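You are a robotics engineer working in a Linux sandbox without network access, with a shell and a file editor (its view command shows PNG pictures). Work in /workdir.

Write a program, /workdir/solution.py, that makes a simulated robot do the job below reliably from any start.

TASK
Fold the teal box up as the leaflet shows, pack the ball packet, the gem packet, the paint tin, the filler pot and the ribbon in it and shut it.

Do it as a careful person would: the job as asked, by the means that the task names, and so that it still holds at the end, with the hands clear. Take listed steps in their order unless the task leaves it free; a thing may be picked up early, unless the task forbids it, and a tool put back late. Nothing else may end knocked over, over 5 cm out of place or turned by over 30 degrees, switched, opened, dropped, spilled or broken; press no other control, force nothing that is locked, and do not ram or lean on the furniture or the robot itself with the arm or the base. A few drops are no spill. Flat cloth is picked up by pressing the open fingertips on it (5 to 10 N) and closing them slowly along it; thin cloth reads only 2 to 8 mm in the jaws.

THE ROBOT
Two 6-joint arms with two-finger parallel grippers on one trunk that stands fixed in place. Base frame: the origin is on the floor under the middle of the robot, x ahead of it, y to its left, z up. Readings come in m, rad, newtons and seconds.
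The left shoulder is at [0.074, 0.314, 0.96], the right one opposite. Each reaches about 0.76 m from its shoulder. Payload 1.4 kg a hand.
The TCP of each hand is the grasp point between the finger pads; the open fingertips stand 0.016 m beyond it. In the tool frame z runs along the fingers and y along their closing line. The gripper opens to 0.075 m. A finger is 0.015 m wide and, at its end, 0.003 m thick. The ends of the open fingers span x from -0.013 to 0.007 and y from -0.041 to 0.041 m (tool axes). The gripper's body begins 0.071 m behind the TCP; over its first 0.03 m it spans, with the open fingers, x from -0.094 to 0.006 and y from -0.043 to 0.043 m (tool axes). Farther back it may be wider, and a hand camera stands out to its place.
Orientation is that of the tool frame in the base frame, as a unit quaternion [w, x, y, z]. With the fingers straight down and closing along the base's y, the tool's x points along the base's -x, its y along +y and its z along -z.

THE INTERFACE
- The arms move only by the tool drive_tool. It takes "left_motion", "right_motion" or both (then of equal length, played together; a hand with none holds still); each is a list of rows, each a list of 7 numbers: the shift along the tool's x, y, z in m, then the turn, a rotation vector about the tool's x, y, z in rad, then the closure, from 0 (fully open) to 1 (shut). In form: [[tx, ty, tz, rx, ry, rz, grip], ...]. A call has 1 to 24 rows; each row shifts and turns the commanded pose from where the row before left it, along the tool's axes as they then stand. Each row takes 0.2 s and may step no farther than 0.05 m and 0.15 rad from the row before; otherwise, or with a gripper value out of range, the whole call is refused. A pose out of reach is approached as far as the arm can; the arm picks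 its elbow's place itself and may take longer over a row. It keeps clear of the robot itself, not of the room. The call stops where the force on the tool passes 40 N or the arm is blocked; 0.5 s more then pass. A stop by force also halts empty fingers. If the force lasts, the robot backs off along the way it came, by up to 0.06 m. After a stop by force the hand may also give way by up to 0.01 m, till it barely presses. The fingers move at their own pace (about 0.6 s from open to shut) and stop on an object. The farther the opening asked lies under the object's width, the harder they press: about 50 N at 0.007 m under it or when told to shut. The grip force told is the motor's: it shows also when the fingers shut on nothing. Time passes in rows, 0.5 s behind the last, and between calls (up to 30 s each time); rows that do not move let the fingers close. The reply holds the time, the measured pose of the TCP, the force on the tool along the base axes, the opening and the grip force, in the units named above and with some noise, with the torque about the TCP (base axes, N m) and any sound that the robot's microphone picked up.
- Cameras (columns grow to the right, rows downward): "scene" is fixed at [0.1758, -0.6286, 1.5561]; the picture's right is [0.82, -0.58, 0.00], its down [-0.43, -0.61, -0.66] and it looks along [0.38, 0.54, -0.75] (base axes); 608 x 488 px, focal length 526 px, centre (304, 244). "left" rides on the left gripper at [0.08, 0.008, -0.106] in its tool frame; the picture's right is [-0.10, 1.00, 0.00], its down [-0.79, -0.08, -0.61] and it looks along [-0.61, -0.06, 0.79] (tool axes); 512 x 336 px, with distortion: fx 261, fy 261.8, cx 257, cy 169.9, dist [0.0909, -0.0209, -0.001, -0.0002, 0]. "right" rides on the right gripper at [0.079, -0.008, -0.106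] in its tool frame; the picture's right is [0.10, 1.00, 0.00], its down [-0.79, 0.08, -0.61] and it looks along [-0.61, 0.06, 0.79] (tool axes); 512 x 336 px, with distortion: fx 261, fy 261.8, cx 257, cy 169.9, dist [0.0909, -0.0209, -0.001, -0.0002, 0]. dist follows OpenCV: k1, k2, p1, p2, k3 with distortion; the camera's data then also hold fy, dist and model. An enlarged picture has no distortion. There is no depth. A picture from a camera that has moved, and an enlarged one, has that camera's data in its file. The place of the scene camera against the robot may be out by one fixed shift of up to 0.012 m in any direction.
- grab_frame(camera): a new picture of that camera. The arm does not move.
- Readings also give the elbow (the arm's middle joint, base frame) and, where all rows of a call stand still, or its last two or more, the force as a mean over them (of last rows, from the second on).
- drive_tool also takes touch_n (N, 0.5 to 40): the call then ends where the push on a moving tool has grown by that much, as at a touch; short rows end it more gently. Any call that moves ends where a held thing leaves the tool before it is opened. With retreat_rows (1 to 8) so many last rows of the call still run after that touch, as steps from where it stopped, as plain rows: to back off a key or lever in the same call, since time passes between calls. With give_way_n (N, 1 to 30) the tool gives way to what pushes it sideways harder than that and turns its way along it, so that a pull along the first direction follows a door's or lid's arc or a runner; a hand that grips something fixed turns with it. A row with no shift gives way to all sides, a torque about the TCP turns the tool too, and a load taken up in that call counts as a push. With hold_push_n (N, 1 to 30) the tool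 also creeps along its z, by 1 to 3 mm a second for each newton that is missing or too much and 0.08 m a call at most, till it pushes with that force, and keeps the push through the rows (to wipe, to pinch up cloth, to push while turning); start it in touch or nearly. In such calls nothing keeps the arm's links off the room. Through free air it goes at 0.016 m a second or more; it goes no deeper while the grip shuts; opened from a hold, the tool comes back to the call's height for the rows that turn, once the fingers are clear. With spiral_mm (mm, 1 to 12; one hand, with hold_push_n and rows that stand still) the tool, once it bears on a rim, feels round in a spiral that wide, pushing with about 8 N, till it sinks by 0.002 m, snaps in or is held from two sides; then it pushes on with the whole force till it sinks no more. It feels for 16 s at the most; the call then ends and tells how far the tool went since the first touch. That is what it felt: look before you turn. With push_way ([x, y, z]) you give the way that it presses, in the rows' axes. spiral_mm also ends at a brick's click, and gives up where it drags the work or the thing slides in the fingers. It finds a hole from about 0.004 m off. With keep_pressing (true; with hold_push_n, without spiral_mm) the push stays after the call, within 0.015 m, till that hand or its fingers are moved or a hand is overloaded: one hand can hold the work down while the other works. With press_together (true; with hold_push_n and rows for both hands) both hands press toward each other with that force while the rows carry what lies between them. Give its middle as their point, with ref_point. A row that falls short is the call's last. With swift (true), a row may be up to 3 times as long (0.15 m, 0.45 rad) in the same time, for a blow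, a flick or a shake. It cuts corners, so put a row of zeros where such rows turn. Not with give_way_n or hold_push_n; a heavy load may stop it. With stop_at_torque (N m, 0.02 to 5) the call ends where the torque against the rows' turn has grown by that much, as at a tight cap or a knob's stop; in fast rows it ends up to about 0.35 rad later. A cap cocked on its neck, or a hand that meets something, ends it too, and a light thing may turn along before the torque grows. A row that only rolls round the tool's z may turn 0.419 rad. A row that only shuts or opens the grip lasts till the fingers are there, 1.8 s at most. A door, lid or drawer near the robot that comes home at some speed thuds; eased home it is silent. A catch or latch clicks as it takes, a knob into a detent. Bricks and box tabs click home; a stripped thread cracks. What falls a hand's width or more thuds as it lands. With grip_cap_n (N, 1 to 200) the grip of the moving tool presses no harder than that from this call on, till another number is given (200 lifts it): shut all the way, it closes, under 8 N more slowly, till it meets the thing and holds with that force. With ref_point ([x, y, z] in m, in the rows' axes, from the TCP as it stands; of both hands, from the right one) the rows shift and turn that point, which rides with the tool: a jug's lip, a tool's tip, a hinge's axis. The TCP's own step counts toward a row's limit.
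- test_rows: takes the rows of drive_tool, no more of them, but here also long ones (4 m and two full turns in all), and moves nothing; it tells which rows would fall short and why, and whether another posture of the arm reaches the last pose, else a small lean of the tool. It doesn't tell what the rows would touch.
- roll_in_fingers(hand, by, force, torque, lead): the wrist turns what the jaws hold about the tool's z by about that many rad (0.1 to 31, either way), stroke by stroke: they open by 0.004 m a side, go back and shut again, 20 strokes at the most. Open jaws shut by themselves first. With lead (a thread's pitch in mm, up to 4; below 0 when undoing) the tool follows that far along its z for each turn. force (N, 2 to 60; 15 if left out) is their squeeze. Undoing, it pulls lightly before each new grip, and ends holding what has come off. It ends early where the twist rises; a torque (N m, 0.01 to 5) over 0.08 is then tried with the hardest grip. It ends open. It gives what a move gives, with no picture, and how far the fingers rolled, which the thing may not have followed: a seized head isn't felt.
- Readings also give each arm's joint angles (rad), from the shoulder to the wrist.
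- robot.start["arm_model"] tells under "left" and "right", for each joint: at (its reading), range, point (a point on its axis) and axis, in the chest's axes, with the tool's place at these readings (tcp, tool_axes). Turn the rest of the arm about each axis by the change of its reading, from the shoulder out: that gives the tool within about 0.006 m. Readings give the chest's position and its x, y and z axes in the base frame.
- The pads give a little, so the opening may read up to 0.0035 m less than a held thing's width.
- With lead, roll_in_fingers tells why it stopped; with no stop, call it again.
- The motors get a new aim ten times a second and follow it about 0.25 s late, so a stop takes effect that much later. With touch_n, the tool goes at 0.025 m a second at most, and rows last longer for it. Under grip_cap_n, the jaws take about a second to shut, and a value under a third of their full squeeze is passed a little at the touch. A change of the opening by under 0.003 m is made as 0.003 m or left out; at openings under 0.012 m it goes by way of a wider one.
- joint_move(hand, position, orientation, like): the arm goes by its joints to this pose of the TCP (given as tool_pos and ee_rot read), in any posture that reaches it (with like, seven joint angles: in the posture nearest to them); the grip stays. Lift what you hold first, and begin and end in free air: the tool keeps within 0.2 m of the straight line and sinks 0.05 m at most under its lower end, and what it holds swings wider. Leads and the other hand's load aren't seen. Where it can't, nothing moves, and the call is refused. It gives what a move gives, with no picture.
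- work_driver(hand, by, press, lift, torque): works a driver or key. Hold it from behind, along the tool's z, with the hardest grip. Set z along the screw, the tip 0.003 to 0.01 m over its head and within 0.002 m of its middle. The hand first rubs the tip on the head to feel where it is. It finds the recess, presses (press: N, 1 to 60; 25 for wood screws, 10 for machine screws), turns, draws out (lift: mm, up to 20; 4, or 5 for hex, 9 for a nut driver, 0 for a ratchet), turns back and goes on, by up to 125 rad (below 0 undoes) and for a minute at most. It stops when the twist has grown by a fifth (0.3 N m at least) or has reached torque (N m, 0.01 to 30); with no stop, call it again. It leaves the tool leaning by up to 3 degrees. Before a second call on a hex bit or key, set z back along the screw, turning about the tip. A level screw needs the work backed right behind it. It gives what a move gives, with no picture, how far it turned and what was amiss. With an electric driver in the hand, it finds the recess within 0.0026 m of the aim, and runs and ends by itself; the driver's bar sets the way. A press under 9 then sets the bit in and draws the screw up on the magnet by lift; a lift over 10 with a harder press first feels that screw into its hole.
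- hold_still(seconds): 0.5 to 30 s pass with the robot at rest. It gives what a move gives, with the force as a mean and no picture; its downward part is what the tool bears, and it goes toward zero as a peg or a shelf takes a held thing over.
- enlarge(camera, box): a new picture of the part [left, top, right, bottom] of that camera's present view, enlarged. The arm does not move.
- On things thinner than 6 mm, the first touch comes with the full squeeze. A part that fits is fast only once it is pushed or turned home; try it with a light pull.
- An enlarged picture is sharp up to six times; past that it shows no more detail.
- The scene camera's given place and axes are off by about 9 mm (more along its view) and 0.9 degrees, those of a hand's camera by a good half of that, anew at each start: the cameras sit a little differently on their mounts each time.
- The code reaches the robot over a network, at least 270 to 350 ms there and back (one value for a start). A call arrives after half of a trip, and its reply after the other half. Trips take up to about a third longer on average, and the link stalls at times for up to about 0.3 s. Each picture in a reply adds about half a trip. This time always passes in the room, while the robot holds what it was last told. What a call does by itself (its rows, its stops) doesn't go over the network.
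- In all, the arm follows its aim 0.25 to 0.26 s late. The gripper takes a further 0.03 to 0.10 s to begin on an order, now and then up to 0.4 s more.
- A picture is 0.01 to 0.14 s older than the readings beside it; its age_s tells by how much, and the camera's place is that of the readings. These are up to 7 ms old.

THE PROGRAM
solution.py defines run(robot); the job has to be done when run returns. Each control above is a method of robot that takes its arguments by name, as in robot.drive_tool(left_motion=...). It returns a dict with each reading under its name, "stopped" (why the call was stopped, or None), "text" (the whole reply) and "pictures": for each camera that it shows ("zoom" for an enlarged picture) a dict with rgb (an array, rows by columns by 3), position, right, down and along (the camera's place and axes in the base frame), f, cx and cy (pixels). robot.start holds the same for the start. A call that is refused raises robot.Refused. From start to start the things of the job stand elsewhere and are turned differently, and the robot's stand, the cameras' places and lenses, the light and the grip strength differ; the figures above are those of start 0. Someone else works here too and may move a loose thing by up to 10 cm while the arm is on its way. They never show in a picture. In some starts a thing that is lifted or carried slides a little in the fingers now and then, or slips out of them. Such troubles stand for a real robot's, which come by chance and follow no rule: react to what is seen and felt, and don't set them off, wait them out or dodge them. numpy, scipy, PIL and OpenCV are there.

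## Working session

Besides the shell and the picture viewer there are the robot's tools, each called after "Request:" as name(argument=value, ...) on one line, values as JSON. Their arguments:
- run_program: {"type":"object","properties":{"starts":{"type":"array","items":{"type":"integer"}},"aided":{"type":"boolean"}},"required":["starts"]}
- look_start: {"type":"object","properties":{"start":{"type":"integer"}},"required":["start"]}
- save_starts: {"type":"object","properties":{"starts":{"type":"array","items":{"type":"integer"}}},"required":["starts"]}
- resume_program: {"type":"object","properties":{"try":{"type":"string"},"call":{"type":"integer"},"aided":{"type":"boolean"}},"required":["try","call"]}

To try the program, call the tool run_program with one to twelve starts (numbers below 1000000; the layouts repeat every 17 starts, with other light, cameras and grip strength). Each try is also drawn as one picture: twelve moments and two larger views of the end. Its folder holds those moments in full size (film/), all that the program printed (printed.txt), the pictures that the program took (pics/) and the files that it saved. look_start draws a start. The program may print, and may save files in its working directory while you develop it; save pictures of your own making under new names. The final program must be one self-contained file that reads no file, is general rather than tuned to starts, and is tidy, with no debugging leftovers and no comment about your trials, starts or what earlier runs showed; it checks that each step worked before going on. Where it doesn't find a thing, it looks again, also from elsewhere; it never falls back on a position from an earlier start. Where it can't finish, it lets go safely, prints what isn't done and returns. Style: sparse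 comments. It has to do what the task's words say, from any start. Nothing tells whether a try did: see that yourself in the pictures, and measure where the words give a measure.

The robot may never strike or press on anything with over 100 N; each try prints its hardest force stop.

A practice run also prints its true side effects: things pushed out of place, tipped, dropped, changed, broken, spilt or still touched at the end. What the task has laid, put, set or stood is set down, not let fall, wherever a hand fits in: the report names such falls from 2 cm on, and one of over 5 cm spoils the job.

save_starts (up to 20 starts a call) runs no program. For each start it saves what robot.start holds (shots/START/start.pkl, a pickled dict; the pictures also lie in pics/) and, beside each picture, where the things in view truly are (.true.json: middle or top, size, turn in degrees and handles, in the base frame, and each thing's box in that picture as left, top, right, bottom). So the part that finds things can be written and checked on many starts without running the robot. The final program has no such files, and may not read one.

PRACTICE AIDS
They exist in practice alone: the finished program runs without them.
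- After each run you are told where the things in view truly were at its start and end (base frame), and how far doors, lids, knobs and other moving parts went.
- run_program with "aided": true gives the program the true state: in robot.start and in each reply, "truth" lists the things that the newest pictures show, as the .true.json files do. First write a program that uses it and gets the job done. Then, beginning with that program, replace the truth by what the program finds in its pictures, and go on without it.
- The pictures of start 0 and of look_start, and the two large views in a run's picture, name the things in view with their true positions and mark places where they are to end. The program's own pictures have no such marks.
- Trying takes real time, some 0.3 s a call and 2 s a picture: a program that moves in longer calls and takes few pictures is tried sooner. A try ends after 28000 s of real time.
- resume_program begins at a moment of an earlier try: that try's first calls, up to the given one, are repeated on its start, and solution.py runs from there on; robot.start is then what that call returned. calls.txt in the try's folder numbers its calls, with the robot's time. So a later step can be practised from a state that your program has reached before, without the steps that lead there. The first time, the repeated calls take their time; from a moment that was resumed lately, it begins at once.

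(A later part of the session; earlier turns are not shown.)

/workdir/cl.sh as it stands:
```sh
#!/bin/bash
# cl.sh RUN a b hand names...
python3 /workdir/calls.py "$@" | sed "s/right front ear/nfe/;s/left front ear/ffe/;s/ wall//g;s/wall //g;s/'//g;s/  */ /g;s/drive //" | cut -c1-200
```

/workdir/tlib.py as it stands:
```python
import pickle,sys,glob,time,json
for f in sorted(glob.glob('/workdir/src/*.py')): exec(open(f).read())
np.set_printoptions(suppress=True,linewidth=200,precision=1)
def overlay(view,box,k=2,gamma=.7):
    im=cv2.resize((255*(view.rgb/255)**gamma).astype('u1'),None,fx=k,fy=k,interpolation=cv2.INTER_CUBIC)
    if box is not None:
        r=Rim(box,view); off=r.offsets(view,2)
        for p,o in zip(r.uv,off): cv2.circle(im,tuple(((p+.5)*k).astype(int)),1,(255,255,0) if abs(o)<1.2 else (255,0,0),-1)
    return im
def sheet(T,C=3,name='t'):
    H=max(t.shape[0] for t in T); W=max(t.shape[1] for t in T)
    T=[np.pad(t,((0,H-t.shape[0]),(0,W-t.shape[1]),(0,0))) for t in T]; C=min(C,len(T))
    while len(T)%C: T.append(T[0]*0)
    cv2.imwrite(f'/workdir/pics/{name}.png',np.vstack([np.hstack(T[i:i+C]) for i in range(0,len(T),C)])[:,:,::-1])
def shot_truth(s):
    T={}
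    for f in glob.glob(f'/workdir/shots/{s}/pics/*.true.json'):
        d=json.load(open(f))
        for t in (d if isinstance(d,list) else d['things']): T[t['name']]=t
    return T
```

```bash
cd /workdir; cat calls.py | head -30; for r in 069_start0 069_start1 069_start7 069_start9 069_start15 070_start4 070_start7 070_start9 070_start2; do n=$(grep -m1 "heard: click" runs/$r/out.txt | sed 's/.*#\([0-9]*\) .*/\1/'); echo $r $n; ./cl.sh $r $((n-6)) $((n)) left "front wall" "wall top" "inner wall" | sed 's/z \[[^]]*\]//; s/\[0\.[^]]*\]//' | cut -c1-120; done
```

```text
import sys
exec(open('/workdir/tlib.py').read())
run=sorted(glob.glob('/workdir/runs/'+sys.argv[1]+'*'))[-1]; a,b=map(int,sys.argv[2:4]); h=sys.argv[4] if len(sys.argv)>4 else 'right'; names=sys.argv[5:]
C=pickle.load(open(run+'/calls.pkl','rb'))
for n,name,kw,r in C:
    if a<=n<=b and h+'_tool_pos' in r and (name!='drive_tool' or h+'_motion' in kw):
        T=read_pose(r,h); t={x['name']:x for x in r.get('truth',[])}; bx=t.get('teal box',{})
        rows=kw.get(h+'_motion',[])
        print(n,name[:5],len(rows),'ask %.1f'%(75*(1-rows[-1][6])) if rows else '','w %.1f %.0fN'%(r[h+'_gripper_width']*1e3,r[h+'_gripper_force']),apply(T,TIP)*1e3,'z',(T[:3,2]*100).round().astype(int),'F',np.round(r[h+'_ft_force']).astype(int),bx.get('centre'),bx.get('tilt') or '',{k[9:]:x['now'] for k,x in t.items() if 'now' in x and (k[9:] in names if names else abs(x['now'])>2)})
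069_start0 331
325 1 ask 40.0 w 41.1 3N [390.2 29.4 787.4]  F [-3 5 16]  {top: 67.2, inner: 39.8, front: 90.4}
326 1 ask 40.0 w 41.1 3N [390.1 29.7 787. ]  F [-2 4 16]  {top: 67.4, inner: 39.9, front: 90.4}
327 2 ask 33.0 w 34.6 7N [390.6 32.9 786.6]  F [ 0 2 16]  {top: 55.7, inner: 58.3, front: 90.5}
328 2 ask 26.0 w 26.0 1N [392.1 38.2 755.8]  F [ 3 -1 2]  {inner: 67.3, front: 89.4, top: 91.8}
329 2 ask 20.0 w 21.6 10N [392.7 40.6 755.6]  F [0 0 4]  {inner: 79.7, front: 90.1, top: 84.0}
330 2 ask 14.0 w 14.3 0N [391.6 46.7 750.4]  F [-1 1 1]  {front: 89.6, inner: 99.3, top: 79.8}
331 1 ask 14.0 w 14.3 0N [394.9 45. 749.7]  F [0 0 1]  {front: 89.5, inner: 98.7, top: 80.4}
069_start1 335
069_start7 341
335 1 ask 40.0 w 38.6 3N [372.9 36.3 784.9]  F [-1 2 15]  {top: 63.6, inner: 47.3, front: 90.5}
336 2 ask 33.0 w 35.6 12N [373.7 38.4 784.5]  F [ 0 -1 16]  {top: 58.9, inner: 55.7, front: 90.5}
337 2 ask 26.0 w 25.8 2N [375.9 45.1 760.1]  F [-1 2 4]  {inner: 67.2, front: 88.6, top: 89.4}
338 2 ask 20.0 w 21.0 6N [376.4 47.3 758.7]  F [0 0 5]  {inner: 74.2, front: 89.5, top: 88.3}
339 2 ask 14.0 w 13.7 0N [374.6 54.6 749.2]  F [ 0 -1 0]  {front: 89.6, inner: 100.5, top: 78.6}
340 1 ask 14.0 w 13.7 1N [374.8 54.3 746.6]  F [ 5 -3 -1]  {front: 89.6, inner: 99.8, top: 79.3}
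341 2 ask 9.0 w 9.2 27N [374.1 55.3 745.8]  F [ 0 -1 0]  {front: 89.8, inner: 99.7, top: 80.7}
069_start9 377
371 10 ask 0.0 w 8.9 32N [376.4 49.4 755.2]  F [ 0 -1 22]  {inner: 100.9, front: 89.7, top: 79.5}
372 5 ask 0.0 w 8.9 32N [375.3 50.1 754.4]  F [ 2 -1 24]  {inner: 100.9, front: 89.7, top: 79.5}
373 7 ask 0.0 w 8.9 33N [377.2 48.6 757.7]  F [-3 3 6]  {inner: 100.8, front: 89.7, top: 79.6}
374 1 ask 16.0 w 15.9 0N [378. 49.1 758.5]  F [1 0 0]  {inner: 99.7, front: 89.6, top: 79.4}
375 3 ask 16.0 w 15.9 0N [377.5 45.5 766.6]  F [-1 0 -2]  1 {inner: 99.6, front: 89.6, top: 79.5}
376 1 ask 16.0 w 15.9 0N [378.9 46.3 769. ]  F [ 1 -1 -1]  1 {inner: 99.5, front: 89.6, top: 79.5}
377 1 ask 0.0 w 8.9 36N [379.3 48.3 770.9]  F [ 4 -1 1]  1 {top: 80.3, inner: 100.1, front: 89.8}
069_start15 379
373 7 ask 0.0 w 8.8 35N [392.4 52.4 766.1]  F [-4 2 9]  {top: 78.4, inner: 101.9, front: 89.7}
374 1 ask 16.0 w 15.8 0N [389.8 54.9 749.4]  F [-4 2 1]  {front: 89.6, inner: 100.6, top: 78.4}
375 3 ask 16.0 w 15.8 0N [394.8 49.9 769.6]  F [-2 1 -1]  {top: 78.5, inner: 100.6, front: 89.6}
376 1 ask 16.0 w 15.8 0N [393.4 49.7 769.9]  F [-5 3 1]  {top: 78.5, inner: 100.6, front: 89.6}
377 1 ask 0.0 w 8.8 32N [393.5 52.4 770.5]  F [-2 2 0]  {top: 78.9, inner: 101.5, front: 89.7}
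378 10 ask 0.0 w 8.8 33N [390.8 54.7 763.8]  F [ 0 0 28]  {top: 80.1, inner: 100.3, front: 89.7}
379 5 ask 0.0 w 8.8 32N [390.8 54.7 763.7]  F [ 0 0 28]  {top: 80.2, inner: 100.2, front: 89.7}
070_start4 346
340 2 ask 9.0 w 10.4 11N [372.7 26.4 761.8]  F [ 2 -1 1]  2 {inner: 108.3, front: 89.8, top: 69.6}
341 2 ask 5.0 w 8.8 36N [372.3 27.8 761.8]  F [ 1 -2 0]  2 {inner: 104.2, front: 89.7, top: 76.1}
342 hold_ 0 w 8.8 36N [372.1 28. 761.7]  F [ 2 -1 -1]  2 {inner: 104.1, front: 89.7, top: 76.2}
343 10 ask 0.0 w 8.6 36N [367.5 27.3 752.6]  F [-2 0 23]  {inner: 102.8, front: 89.7, top: 77.6}
344 5 ask 0.0 w 8.6 35N [367.5 27.5 752.5]  F [-1 0 23]  {inner: 102.6, front: 89.7, top: 77.7}
345 7 ask 0.0 w 8.6 35N [367.9 25.9 755.1]  F [ 4 -3 6]  {inner: 102.4, front: 89.7, top: 78.0}
346 1 ask 16.0 w 15.9 1N [367. 29.4 743.6]  F [ 1 -1 2]  {front: 89.6, inner: 98.9, top: 80.3}
070_start7 417
411 2 ask 20.0 w 21.0 6N [374.9 52.4 762.6]  F [ 1 -1 0]  {inner: 68.5, front: 88.9, top: 92.8}
412 2 ask 14.0 w 15.4 10N [375.5 54.1 763.5]  F [2 0 0]  {inner: 93.0, front: 89.4, top: 76.2}
413 2 ask 9.0 w 8.4 53N [375.7 58.1 763.5]  F [-2 1 2]  {inner: 107.7, front: 89.9, top: 72.5}
414 1 ask 9.0 w 8.4 53N [375.3 58.2 763.8]  F [-1 0 0]  {inner: 107.7, front: 89.9, top: 72.5}
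415 2 ask 5.0 w 8.7 28N [375.6 58.6 763.8]  F [ 1 -2 0]  {inner: 107.6, front: 89.9, top: 72.6}
416 hold_ 0 w 8.7 28N [375.6 58.7 763.8]  F [ 1 -1 0]  {inner: 107.6, front: 89.9, top: 72.6}
417 10 ask 0.0 w 9.2 16N [375.3 59.6 743. ]  F [-1 -1 18]  {front: 90.1, inner: 98.7, top: 81.8}
070_start9 447
441 2 ask 33.0 w 34.3 1N [374.9 44.1 761.7]  F [-3 1 2]  {inner: 51.3, front: 88.6, top: 96.5}
442 2 ask 26.0 w 24.8 3N [375.5 46.9 762.1]  F [ 2 -1 0]  {inner: 60.5, front: 88.8, top: 96.7}
443 2 ask 20.0 w 19.4 9N [376.7 49.2 762.4]  F [0 0 1]  {inner: 78.2, front: 88.8, top: 86.2}
444 1 ask 20.0 w 19.2 8N [376.5 49. 762.5]  F [2 0 0]  {inner: 78.3, front: 88.8, top: 86.1}
445 2 ask 14.0 w 15.9 17N [377.2 50.4 763. ]  F [2 1 0]  {inner: 92.4, front: 89.8, top: 76.2}
446 2 ask 9.0 w 8.6 37N [378. 54.1 762.7]  F [ 2 -1 0]  {inner: 106.3, front: 89.8, top: 73.9}
447 1 ask 9.0 w 8.6 56N [377.5 54.5 762.5]  F [-2 2 0]  {inner: 98.9, front: 89.6, top: 81.6}
070_start2 538
532 2 ask 14.0 w 14.0 6N [391.8 -17.9 764.8]  F [ 2 -2 0]  {inner: 100.1, front: 89.4, top: 72.3}
533 1 ask 14.0 w 14.0 6N [391.8 -17.5 765.2]  F [ 3 -2 -2]  {inner: 100.2, front: 89.4, top: 72.3}
534 2 ask 9.0 w 8.4 58N [392.4 -16.1 764.7]  F [ 2 -3 -1]  {inner: 106.3, front: 89.8, top: 74.0}
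535 1 ask 9.0 w 8.4 58N [392.7 -16.1 765.2]  F [ 5 -5 -1]  {inner: 106.3, front: 89.8, top: 73.9}
536 2 ask 5.0 w 8.8 36N [392.7 -15.6 765.2]  F [ 5 -6 0]  {inner: 106.7, front: 89.8, top: 73.5}
537 hold_ 0 w 8.8 36N [392.4 -15.3 765.1]  F [ 1 -2 -1]  {inner: 106.7, front: 89.8, top: 73.5}
538 10 ask 0.0 w 9.1 15N [388.3 -14.6 754.9]  F [ 0 -2 17]  {inner: 100.1, front: 89.6, top: 80.2}
```

```bash
cd /workdir && wc -l src/*.py && cat src/d_arm.py
```

```text
  149 src/a_kin.py
  117 src/b_box.py
  203 src/c_see.py
  268 src/d_arm.py
  166 src/e_watch.py
  218 src/f_fold.py
  314 src/g_build.py
  310 src/h_pack.py
  102 src/i_shut.py
   48 src/j_run.py
 1895 total


OPENING = 0.075
TIP = np.array([-0.003, 0, 0.016])
NO_FORCE = np.zeros(3)


class Trouble(Exception):
    pass


def tool(z, cam, point, at=TIP):
    """The pose with the fingers along z, the camera towards cam and the tool's point at on this point."""
    R = aim(z, cam)
    return frame(R, point - R @ at)


def raised(pose, height):
    return frame(None, Z * height) @ pose


def backed(pose, distance):
    return pose @ frame(None, -Z * distance)


class Hand:
    """One arm: what it was told, where it is meant to be, and how its readings differ from the truth."""

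    # joint offsets, base shift, camera shift and turn, give of the big and the small joints under weight
    PRIOR = np.r_[0, -0.03, np.zeros(13), 0.1 * RAD, 0.7 * RAD]
    SPREAD = np.r_[0.02, 0.04, 0.04, 0.08, 0.04, 0.03, [0.015] * 3, 0.004, 0.004, 0.007, [0.007] * 3, 0.04 * RAD, 0.3 * RAD]
    SOFTNESS = 1 / np.repeat([80, 10], 3)
    FLEX = np.repeat([0.06, 0.42], 3) * RAD
    # balls that stand for the hand
    BALLS = np.array([(0, 0, 0, 24), (-12, 0, -35, 17), (-50, 0, -50, 17), (-12, 35, -85, 15), (-12, -35, -85, 15),
                      (-75, 35, -85, 15), (-75, -35, -85, 15), (-44, 0, -125, 32), (80, 0, -106, 15)]) / 1000

    def __init__(self, start, name):
        self.name = name
        self.chain = Chain(start, name)
        self.mount = inv(read_pose(start, name)) @ View(start["pictures"][name]).read
        self.errors = self.PRIOR.copy()
        self.width, self.at, self.cap = OPENING, TIP, 200
        self.note(start)
        self.yield_to_stop()
        self.adrift = False

    def note(self, reply):
        self.read = read_pose(reply, self.name)
        self.opening, self.squeeze = reply[self.name + "_gripper_width"], reply[self.name + "_gripper_force"]

    def yield_to_stop(self):
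        self.told, self.force, self.trim, self.adrift = self.read, NO_FORCE, np.zeros(6), True
        self.want = self.true(self.chain.solve(self.read)[0])

    def bend(self, q, errors):
        return errors[:6] - np.repeat(errors[15:], 3) * self.chain.weights(q)

    def true(self, q, errors=None):
        errors = self.errors if errors is None else errors
        return frame(None, errors[6:9]) @ self.chain.forward(q + self.bend(q, errors))

    def joints(self, pose):
        """What the motors read when the hand truly has this pose."""
        q = self.chain.solve(frame(None, -self.errors[6:9]) @ pose)[0]
        return q - self.bend(q - self.bend(q, self.errors), self.errors)

    def camera(self, view, errors=None):
        errors = self.errors if errors is None else errors
        q = self.chain.solve(view.read @ inv(self.mount))[0]
        return self.true(q, errors) @ self.mount @ frame(rot(errors[12:15]), errors[9:12])

    def order(self, pose, force=NO_FORCE, at=TIP):
        """The joint angles to command so that the soft arm has this pose and pushes with this force."""
        q = self.joints(pose)
        if not force.any():
            return q
        lead = self.chain.torques(q, at, force) * (self.SOFTNESS + self.FLEX)
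        shift, turn = gap(self.chain.forward(q), self.chain.forward(q + lead))
        return q + lead / max(1, shift / 0.082, turn / 0.26)

    @property
    def pose(self):
        q = self.chain.solve(self.read)[0]
        return self.true(q - self.FLEX * self.chain.torques(q, self.at, self.force))

    def ease(self, pose, force=NO_FORCE, at=TIP):
        """How far this pose keeps from the joints' ends, the table, the trunk and the other arm; below 0 it can't be had."""
        height = (apply(pose, self.BALLS[3:, :3])[:, 2] - self.BALLS[3:, 3]).min() - TABLE - 0.01
        return min(3 * height, *(self.room(self.order(pose, f, at)) for f in ((force, NO_FORCE) if force.any() else (force,))))

    def lifted(self, pose, height):
        """The pose raised, and drawn in as far as the arm's length asks for."""
        pose = raised(pose, max(0, height))
        inward = frame(None, 0.005 * unit((self.chain.point[0] - pose[:3, 3]) * [1, 1, 0]))
        for _ in range(30):
            if self.joints(pose)[2] > self.chain.range[2, 0] + 0.04:
                break
            pose = inward @ pose
        return pose

    def balls(self, pose):
        elbow, knuckle, wrist = self.chain.solve(pose)[1]
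        centres = np.vstack([apply(pose, self.BALLS[:, :3]), wrist, knuckle, (elbow + 3 * knuckle) / 4])
        return np.c_[centres, np.r_[self.BALLS[:, 3], 0.05, 0.04, 0.05]]

    def room(self, q):
        balls = self.balls(self.chain.forward(q))
        plate = np.hypot(np.maximum(balls[:, 0] - 0.175, 0), np.maximum(np.abs(balls[:, 2] - 0.858) - 0.038, 0))
        other = (np.linalg.norm(balls[:, None, :3] - self.others[:, :3], axis=2) - self.others[:, 3]).min(1)
        room = (np.minimum(plate, other) - balls[:, 3]).min()
        return min((q - self.chain.range[:, 0]).min(), (self.chain.range[:, 1] - q).min(), 3 * room)

    def easiest(self, options, poses, enough=0.07):
        """The first option whose poses are all had with ease, else the one that comes nearest to that."""
        best, most = None, -np.inf
        for option in options:
            ease = min(self.ease(*p) if isinstance(p, tuple) else self.ease(p) for p in poses(option))
            if ease > most:
                best, most = option, ease
            if ease > enough:
                break
        return best

    def calibrate(self, sightings, spot, leeway):
        """Fits the errors to views of the box at rest; gives the box's spot and each view's misfit in m."""
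        seen = [(view, inv(view.pose) @ fit.box.pose, fit.covariance[:6, :6]) for view, fit in sightings]
        seen = [(view, T, np.linalg.inv(np.linalg.cholesky(4 * C + np.diag(np.repeat([0.0005, 0.002], 3) ** 2))))
                for view, T, C in seen]
        prior, spread = np.r_[self.PRIOR, spot], np.r_[self.SPREAD, leeway, leeway, 5 * leeway]

        def misses(p):
            box = lying(*p[-3:])
            poses = [self.camera(view, p[:-3]) @ T for view, T, _ in seen]
            return [np.r_[T[:3, 3] - box[:3, 3], rotvec(T[:3, :3] @ box[:3, :3].T)] for T in poses]

        def residuals(p):
            return np.concatenate([W @ miss for miss, (_, _, W) in zip(misses(p), seen)] + [(p - prior) / spread])

        p = least_squares(residuals, np.r_[self.errors, spot], loss="soft_l1", f_scale=2, x_scale=spread, ftol=1e-3).x
        self.errors = p[:-3]
        self.want = self.true(self.chain.solve(self.told)[0])
        return p[-3:], np.linalg.norm(np.array(misses(p))[:, :3], axis=1)


class Rig:
    """Moves the hands by true poses."""

    def __init__(self, robot):
        self.robot = robot
        self.left, self.right = self.hands = [Hand(robot.start, name) for name in ("left", "right")]
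        self.clicks = 0
        self.note(robot.start)

    def note(self, reply):
        for hand in self.hands:
            hand.note(reply)
        for hand, other in (self.hands, self.hands[::-1]):
            hand.others = other.balls(other.read)
        self.clicks += sum(line.count("click") for line in reply.get("text", "").split("\n") if line.startswith("heard"))
        return reply

    def wait(self, seconds):
        self.note(self.robot.hold_still(seconds=seconds))

    def view(self, hand):
        view = View(self.robot.grab_frame(camera=hand.name)["pictures"][hand.name])
        view.pose = hand.camera(view)
        return view

    def play(self, hand, steps, cap=200):
        """Drives through joint angles and openings. A card's edge that slips off a finger is no reason to stop."""
        for _ in range(50):
            rows, reached, told = [], [], hand.told
            for index, (q, width) in enumerate(steps):
                pose = hand.chain.forward(np.clip(q, *(hand.chain.range + [0.005, -0.005]).T))
                shift, turn = gap(told, pose)
                count = int(max(shift / 0.048, turn / 0.145)) + 1
                for way in [blend(told, pose, (i + 1) / count) for i in range(count)]:
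                    step, told = inv(told) @ way, way
                    rows.append([*step[:3, 3].tolist(), *rotvec(step[:3, :3]).tolist(),
                                 float(np.clip(1 - width / OPENING, 0, 1))])
                    reached.append((index, way))
            reply = self.note(self.robot.drive_tool(**{hand.name + "_motion": rows[:24]}, grip_cap_n=min(cap, hand.cap)))
            stop = reply["stopped"]
            short = re.search(r"row (\d+): ([^;]*); short by (\S+) m and ([\d.]+) rad", reply["text"])
            if stop:
                self.recover(hand, stop)
                steps = steps[reached[int(re.search(r"row (\d+)", stop)[1]) - 1][0]:]
            elif short:
                if float(short[3]) > 0.005 or float(short[4]) > 0.08:
                    hand.yield_to_stop()
                    raise Trouble(short[2])
                hand.told, hand.adrift = hand.read, True
                steps = steps[reached[int(short[1]) - 1][0] + 1:]
                if not steps:
                    return
            elif len(rows) > 24:
                hand.told, steps = reached[23][1], steps[reached[24][0]:]
            else:
                hand.told = told
                return
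        raise Trouble("the arm keeps being stopped")

    def recover(self, hand, stop):
        """A stop takes the push off both hands; one that was holding the work takes it up again."""
        other = self.left if hand is self.right else self.right
        for each in self.hands:
            each.told, each.adrift = each.read, True
        if other.name + " hand" in stop:
            other.yield_to_stop()
        elif other.force.any():
            self.move(other, other.want, force=other.force, at=other.at)
        if "left the tool" not in stop:
            hand.yield_to_stop()
            raise Trouble(stop)

    def move(self, hand, poses, width=None, force=NO_FORCE, at=TIP, speed=0.15, turn=0.7, settle=0, cap=200):
        """Goes straight from pose to pose; settle is how often the arm's lag is then made up for."""
        poses = poses if isinstance(poses, list) else [poses]
        widths = width if isinstance(width, list) else [hand.width if width is None else width] * len(poses)
        steps = []
        for pose, hand.width in zip(poses, widths):
            shift, angle = gap(hand.want, pose)
            count = int(max(5 * shift / speed, 5 * angle / turn, np.linalg.norm(force - hand.force) / 4)) + 1
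            for s in np.arange(1, count + 1) / count:
                q = hand.order(hand.lifted(blend(hand.want, pose, s), 0), (1 - s) * hand.force + s * force, at)
                steps.append((q + hand.trim, hand.width))
            hand.want, hand.force, hand.at = pose, force, at
        self.play(hand, steps, cap)
        for _ in range(settle):
            if np.linalg.norm(apply(hand.pose, at) - apply(hand.want, at)) < 0.001:
                break
            lag = hand.joints(hand.want) - hand.joints(hand.pose)
            hand.trim = np.clip(hand.trim + 0.8 * lag, -0.03, 0.03)
            self.play(hand, [(hand.order(hand.want, force, at) + hand.trim, hand.width)], cap)

    def grip(self, hand, width, cap=200):
        self.move(hand, hand.want, width, hand.force, hand.at, cap=cap)

    def travel(self, hand, pose, width=None, over=0.0):
        """Goes by the joints through free air, on a long way with the fingertips at the height over; they close last."""
        way = [hand.want, pose]
        shift, turn = gap(*way)
        if shift > 0.05 or turn > 0.5:
            way[1:1] = [hand.lifted(T, over - apply(T, TIP)[2]) for T in way]
        if hand.adrift:
            self.anchor(hand)
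        low, high = (hand.chain.range + [0.01, -0.01]).T
        way = [np.clip(hand.joints(T), low, high) for T in way]
        width = hand.width if width is None else width
        steps = []
        for a, b in zip(way, way[1:]):
            hand.width = width if b is way[-1] else max(width, hand.width)
            count = int(np.abs(b - a) @ [0.5, 0.5, 0.4, 0.25, 0.2, 0.05] / 0.06 + np.abs(b - a).max() / 0.16) + 1
            steps += [(q, hand.width) for q in np.linspace(a, b, count + 1)[1:]]
        hand.want, hand.force, hand.trim = hand.true(way[-1]), NO_FORCE, np.zeros(6)
        self.play(hand, steps)

    def anchor(self, hand):
        """After a stop the commanded pose is known only roughly; a move by the joints sets it anew."""
        pose = hand.read
        x, y, z, w = Rotation.from_matrix(pose[:3, :3]).as_quat().tolist()
        try:
            self.note(self.robot.joint_move(hand=hand.name, position=pose[:3, 3].tolist(), orientation=[w, x, y, z]))
        except self.robot.Refused:
            return
        hand.told, hand.adrift = pose, False
```

```bash
cd /workdir && cat src/g_build.py
```

```text
def tipped(angle):
    return about(PANELS["back"][1] - Z * CARD / 2, X * angle * RAD)


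class Builder(Folder):
    """Folds the box step by step."""

    HOLD = [["near"], [-0.03], (30, 20), (-Y, Y)]
    TRAY = {"front": 89.5, "top": 80, "inner": 99, "far": 89, "near": 89, "far front ear": 89.5, "near front ear": 89.5}

    def sides(self):
        for _ in SIDES:
            flat = [side for side in ("far", "near") if self.box.fold[side] < 68]
            if flat:
                self.crease(*self.side_site(flat), 71)
            standing = [side for side in SIDES if self.box.fold[side] > 60]
            self.bring(self.flat_spot() if "near" in standing else self.flat_spot(0.09), standing)
        # a far wall that leans out would hold its ear up in the inner wall's way
        if self.box.fold["far"] < 82:
            self.crease(*self.side_site(["far"]), 68, 82)

    def gauge_left(self):
        self.park(self.right)
        self.study(self.left, 0.002)

    def astride(self, point, tilt, width=0.0, finger=0, lean=0):
        """A hand whose jaws close along the box's y, pointing back by tilt; finger 1 is the front one, -1 the other."""
        z = rot(-X * tilt * RAD) @ [np.sin(lean * RAD), 0, -np.cos(lean * RAD)]
        return self.box.pose @ tool(z, -X, np.array(point), TIP + Y * finger * width / 2 + X * 0.0005 * lean)

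    def pin(self, x):
        """The left hand pins the blank's front end to the table."""
        def pose(height):
            return self.astride([x, 0.182, CARD + height], 41)

        self.hover(self.left, lambda: backed(pose(0.02), 0.1), 0)
        self.move(self.left, pose(0.008), settle=1)
        self.move(self.left, pose(-0.004), speed=0.03)
        self.move(self.left, pose(0), force=-12 * Z)
        say('pinned', (apply(inv(self.box.pose) @ self.left.pose, TIP) * 1e3))

    def unpin(self):
        self.move(self.left, self.left.want)
        self.move(self.left, backed(raised(self.left.want, 0.02), 0.1))

    def ear(self, name, least, goal):
        """Takes an ear by its faces from above and twists it in."""
        side = PANELS[name][0]
        s, e = SIDES[side], PANELS[name][2][0]

        def pose(angle, tilt, upright=87):
            grip = tool([-s * np.cos(tilt * RAD), -e * np.sin(tilt * RAD), 0], Y * e * s, np.array([s * 0.1135, e * 0.1305, 0]))
            return self.box.folded({side: upright, name: angle}).frames[name] @ grip

        def entry(lead, tilt):
            angle = self.box.fold[name]
            return frame(pose(angle + lead, tilt)[:3, :3], pose(angle, tilt, self.box.fold[side])[:3, 3])

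        def key_poses(how):
            return [backed(entry(*how), 0.06), entry(*how)] + [pose(angle, how[1]) for angle in (60, 105, goal)]

        for _ in range(4):
            lead, tilt = self.right.easiest(list(itertools.product((0, 12, 22, 30), (0, 10, 20))), key_poses)
            self.hover(self.right, lambda: backed(entry(lead, tilt), 0.06), 0.04)
            if self.box.fold[name] > least:
                return
            self.move(self.right, entry(lead, tilt), settle=1)
            self.unsure = {side: (55, 100), name: (0, 125)}
            self.grip(self.right, 0.015)
            self.seize()
            self.turn(lambda angle: pose(angle, tilt), self.box.fold[name] + lead, goal, 88)
            self.let_go(0.026, 0.07)
            self.see(self.right)
            if self.box.fold[name] > least:
                return
        raise Trouble(f"the {name} doesn't stay in")

    def ears(self):
        self.bring(self.flat_spot())
        pinned = None
        for name, pin in (("far back ear", -0.055), ("near back ear", -0.055), ("far front ear", -0.055), ("near front ear", 0.055)):
            least, goal = (66, 132) if "front" in name else (76, 149)
            if self.box.fold[name] > least:
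                continue
            if pin != pinned:
                if pinned:
                    self.aside()
                    self.unpin()
                self.pin(pin)
                pinned = pin
            self.ear(name, least, goal)
        if pinned:
            self.unpin()

    def aside(self):
        self.go(self.right, tool([0.25, 0, -1], -X, apply(self.box.pose, [-0.03, -0.12, 0.13])))

    def front(self):
        """The right hand lifts the blank's front end for the left to get under it and push the wall up."""
        def wedge(y, z):
            return self.astride([-0.01, y, z], 52)

        for _ in range(3):
            if self.box.fold["front"] > 35:
                return
            self.bring(self.flat_spot())
            self.take_side(self.HOLD, self.box.pose @ tipped(10), lying(*self.tray_spot()))
            self.carry(tipped(10))
            self.go(self.left, wedge(0.23, 0.11), 0)
            self.move(self.left, wedge(0.215, 0.024), settle=1)
            self.move(self.left, wedge(0.168, 0.022), speed=0.05)
            self.carry(np.eye(4))
            self.unsure = {"front": (0, 75), "top": (0, 15)}
            arc = [(25, 0.078), (35, 0.07), (50, 0.06), (65, 0.048), (80, 0.042), (86, 0.04)]
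            self.move(self.left, [wedge(0.09 + r * np.cos(a * RAD), r * np.sin(a * RAD)) for a, r in arc], speed=0.06, settle=1)
            self.move(self.right, self.right.want, force=4 * Y)
            self.move(self.left, self.left.want, force=-4 * Y)
            self.wait(6)
            self.move(self.right, self.right.want)
            self.move(self.left, [wedge(0.125, 0.045), wedge(0.19, 0.06), wedge(0.22, 0.13)], speed=0.08)
            self.park(self.left)
            self.let_go()
            self.see(self.right)
        raise Trouble("the front wall doesn't stay up")

    def top(self):
        """Takes the inner wall and the narrow top strip by their faces, so that only the strip's own crease can give."""
        hand = self.right

        def pose(front, top):
            grip = tool([np.sin(lean * RAD), -np.cos(lean * RAD), 0], -X, np.array([0.0004 * lean - 0.014, 0.1412, 0]))
            return self.box.folded({"front": front, "top": top}).frames["top"] @ grip

        def overhang():
            return 0.06 * np.sin((slope - self.box.fold["front"] - self.box.fold["top"]) * RAD)

        def entry(distance):
            return pose(self.box.fold["front"], slope - self.box.fold["front"]) @ frame(None, [0, overhang() / 2, -distance])

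        for _ in range(3):
            if self.box.fold["top"] > 42:
                return
            self.bring(self.flat_spot())
            least = max(60, self.box.fold["front"] + self.box.fold["top"])
            for lean, slope in sorted(itertools.product((0, 10, 20, 30), least + np.arange(0, 40, 10)),
                                      key=lambda way: way[0] + 1.5 * way[1]):
                if min(hand.ease(entry(0.075)), hand.ease(entry(0))) > 0.07:
                    break
            self.hover(hand, lambda: entry(0.075), OPENING)
            start = np.array([self.box.fold["front"], slope - self.box.fold["front"]])
            self.unsure = {"front": (10, 75), "top": (0, 90)}
            self.move(hand, entry(0), min(OPENING, abs(overhang()) + 0.024), settle=2)
            self.move(hand, pose(*start), 0.008, speed=0.015, settle=1)
            self.seize()
            low = 25, min(slope - 25, 70)
            self.move(hand, [pose(*angles) for angles in np.linspace(start, low, 4)], force=-5 * Z, speed=0.05)
            self.move(hand, [pose(*angles) for angles in np.linspace(low, (25, 105), 9)], force=-5 * Z, speed=0.08)
            self.wait(7)
            self.move(hand, [pose(*angles) for angles in np.linspace((25, 105), (35, 58), 10)], speed=0.08)
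            self.let_go(0.04, 0.085)
            self.see(hand)
        raise Trouble("the wall's top doesn't stay bent")

    def clamp(self, height, width, tilt=0):
        """The left hand astride the front wall, with its front finger on the wall's outer face."""
        def pose(lean, height, width, tilt=0):
            return self.astride([-0.01, 0.088, height], tilt, width, 1, lean)

        def key_poses(lean):
            return [pose(lean, 0.09, OPENING), (pose(lean, 0.02, 0.01), -30 * Z)]

        self.lean = self.left.easiest((0, 8, 14, 20), key_poses)
        return pose(self.lean, height, width, tilt)

    def roll_over(self):
        """The left hand stands the front wall up and folds the inner wall down behind it."""
        hand = self.left

        def push(front, top, inner, lever, tilt, width):
            panel = Box(np.eye(4), {"front": front, "top": top, "inner": inner}).frames["inner"]
            return self.astride(apply(panel, [-0.01, 0.1465 + lever / 1000, -CARD / 2]), tilt, width / 1000, -1, self.lean)

        down = self.clamp(0.02, 0.038, 4)
        now = [self.box.fold[name] for name in ("front", "top", "inner")]
        width = np.interp(sum(now), (100, 160), (40, 62))
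        start = frame(None, -0.015 * self.box.frames["inner"][:3, 2]) @ push(*now, 38, 72 - 0.8 * width, width)
        self.go(hand, frame(None, [0, 0.02, 0.05]) @ start, width / 1000)
        self.move(hand, start, settle=1)
        self.box, self.unsure = self.box.folded(self.TRAY), {"front": (20, 95)}
        for *way, press in ((60, 58, 0, 42, 35, 50, 0), (86, 62, 2, 44, 25, 56, 0), (89, 75, 5, 46, 22, 56, 1),
                            (89, 88, 10, 46, 18, 56, 3), (89, 88, 25, 45, 15, 50, 7), (89, 88, 40, 44, 10, 44, 7)):
            if sum(way[:3]) > sum(now):
                self.move(hand, push(*way), way[-1] / 1000, -press * Z, speed=0.04)
        # the front ears stand in the way till the inner wall has wedged them back
        for press in (7, 14, 21, 28):
            if apply(hand.pose, TIP)[2] > TABLE + 0.027:
                self.move(hand, down, 0.038, -press * Z, speed=0.03)
                say('down', press, apply(hand.pose, TIP)[2])

    def lock_tabs(self):
        """Clamps the inner wall to the front wall and drags it down until its tabs click into their slots."""
        hand = self.left
        self.move(hand, self.clamp(0.02, 0.04), 0.04, speed=0.03, settle=2)
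        for width in (0.033, 0.026, 0.02, 0.014, 0.009, 0.005):
            self.move(hand, [self.clamp(0.02, width)] * 2, width, speed=0.03)
        self.wait(3)
        grip = self.clamp(0.02, 0.008)
        for _ in range(3):
            for squeeze, press in ((14, 28), (18, 36)):
                if not self.locked:
                    self.move(hand, [grip] * 3, 0, -press * Z, cap=squeeze)
                    say('dragged', squeeze, press)
            self.move(hand, grip, 0, -10 * Z, cap=10)
            if self.locked:
                break
            self.move(hand, grip, 0.016, -10 * Z)
            self.move(hand, self.clamp(0.024, 0.012), 0.016, settle=1)
            self.grip(hand, 0, cap=30)
        self.move(hand, hand.want, 0.04, hand.force)
        self.move(hand, [self.clamp(0.02, 0.055), self.clamp(0.1, 0.055)], OPENING)

    def tray(self):
        for last in (False, False, True):
            if not self.locked:
                self.see(self.right)
                if self.box.fold["front"] < 80 < self.box.fold["inner"]:
                    self.box, self.unsure = self.box.folded({"top": 55}), {"inner": (0, 100)}
                self.take_side(self.HOLD, lying(*self.tray_spot()))
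                self.slide(self.tray_spot())
                if self.box.fold["front"] < 80:
                    self.roll_over()
                else:
                    self.go(self.left, self.clamp(0.1, 0.055), OPENING)
                self.lock_tabs()
            if self.locked:
                self.box, self.unsure = self.box.folded(self.TRAY), {}
            self.park(self.left)
            if self.held:
                self.carry(np.eye(4))
                self.let_go()
            self.see(self.right)
            if self.locked or last and self.clicks and self.box.fold["front"] > 86:
                return
        raise Trouble("the tabs don't click")

    def back(self):
        """Tips the tray over its back edge, so that the table folds the back wall."""
        for _ in range(3):
            if self.box.fold["back"] > 12:
                return
            self.take_side([["near"], [-0.03], [-25], [-Y]])
            most = self.right.easiest(range(88, 66, -4), lambda angle: [self.box.pose @ tipped(angle) @ self.held[0]], 0.02)
            tilts = [tipped(angle) for angle in np.linspace(0, most, 13)]
            self.unsure = {"back": (0, 45)}
            self.carry(*tilts, speed=0.1)
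            self.carry(*tilts[::-1], speed=0.1)
            self.let_go()
            self.see(self.right)
        raise Trouble("the back wall doesn't stay up")

    def hold_tray(self):
        """The left hand takes the front wall and holds the tray down."""
        self.hover(self.left, lambda: self.clamp(0.1, 0.05), OPENING)
        self.move(self.left, self.clamp(0.035, 0.03), 0.05, speed=0.08, settle=1)
        self.move(self.left, self.clamp(0.035, 0.009), 0.03, speed=0.05, settle=1)
        self.grip(self.left, 0.004)
        if not 0.005 < self.left.opening < 0.014:
            raise Trouble("the front wall isn't in the fingers")
        self.move(self.left, self.left.want, force=-7 * Z)

    def release_tray(self):
        self.move(self.left, self.left.want)
        self.move(self.left, [self.clamp(0.035, 0.03), self.clamp(0.1, 0.04)], 0.05)

    def prop(self):
        """Lifts the lid by its flap so that it stays off the table, and bends a flap back that is folded too far."""
        def pose(back, flap):
            grip = tool([np.sin(lean * RAD), np.cos(lean * RAD), 0], -X, np.array([0.025, -0.325, 0]))
            return self.box.folded({"back": back, "lid": 0, "flap": flap}).frames["flap"] @ grip

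        def now():
            return np.array([self.box.fold["back"] + 0.75 * self.box.fold["lid"], self.box.fold["flap"]])

        for _ in range(3):
            if now()[0] > 15 and now()[1] < 74:
                return
            goal = 84, np.interp(now()[1], (66, 93), (52, 35))
            for lean in (15, 22, 30, 38):
                if min(self.right.ease(T) for T in (backed(pose(*now()), 0.06), pose(*now()), pose(*goal))) > 0.07:
                    break
            self.hover(self.right, lambda: backed(pose(*now()), 0.06), 0.04)
            self.move(self.right, pose(*now()), settle=1)
            start, self.unsure = now(), {"back": (0, 45), "lid": (-6, 20), "flap": (40, 95)}
            self.grip(self.right, 0.015)
            self.seize()
            self.move(self.right, [pose(*angles) for angles in np.linspace(start, goal, 10)], force=-2 * Y, speed=0.1)
            self.wait(5)
            self.move(self.right, [pose(*angles) for angles in np.linspace(goal, (30, 62), 8)], speed=0.1)
            self.let_go(0.04, 0.06)
            self.see(self.right)
        raise Trouble("the lid doesn't stay off the table")

    def wings(self):
        self.bring(self.tray_spot(0.082))
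        self.park(self.right)
        self.hold_tray()
        for wing in ("far wing", "near wing"):
            if self.box.fold[wing] < 84:
                self.crease(wing, (-0.235, -Y, 157), 84)
        if self.box.fold["flap"] < 55:
            self.crease("flap", (-0.015, -X, 110), 55)
        self.release_tray()
```

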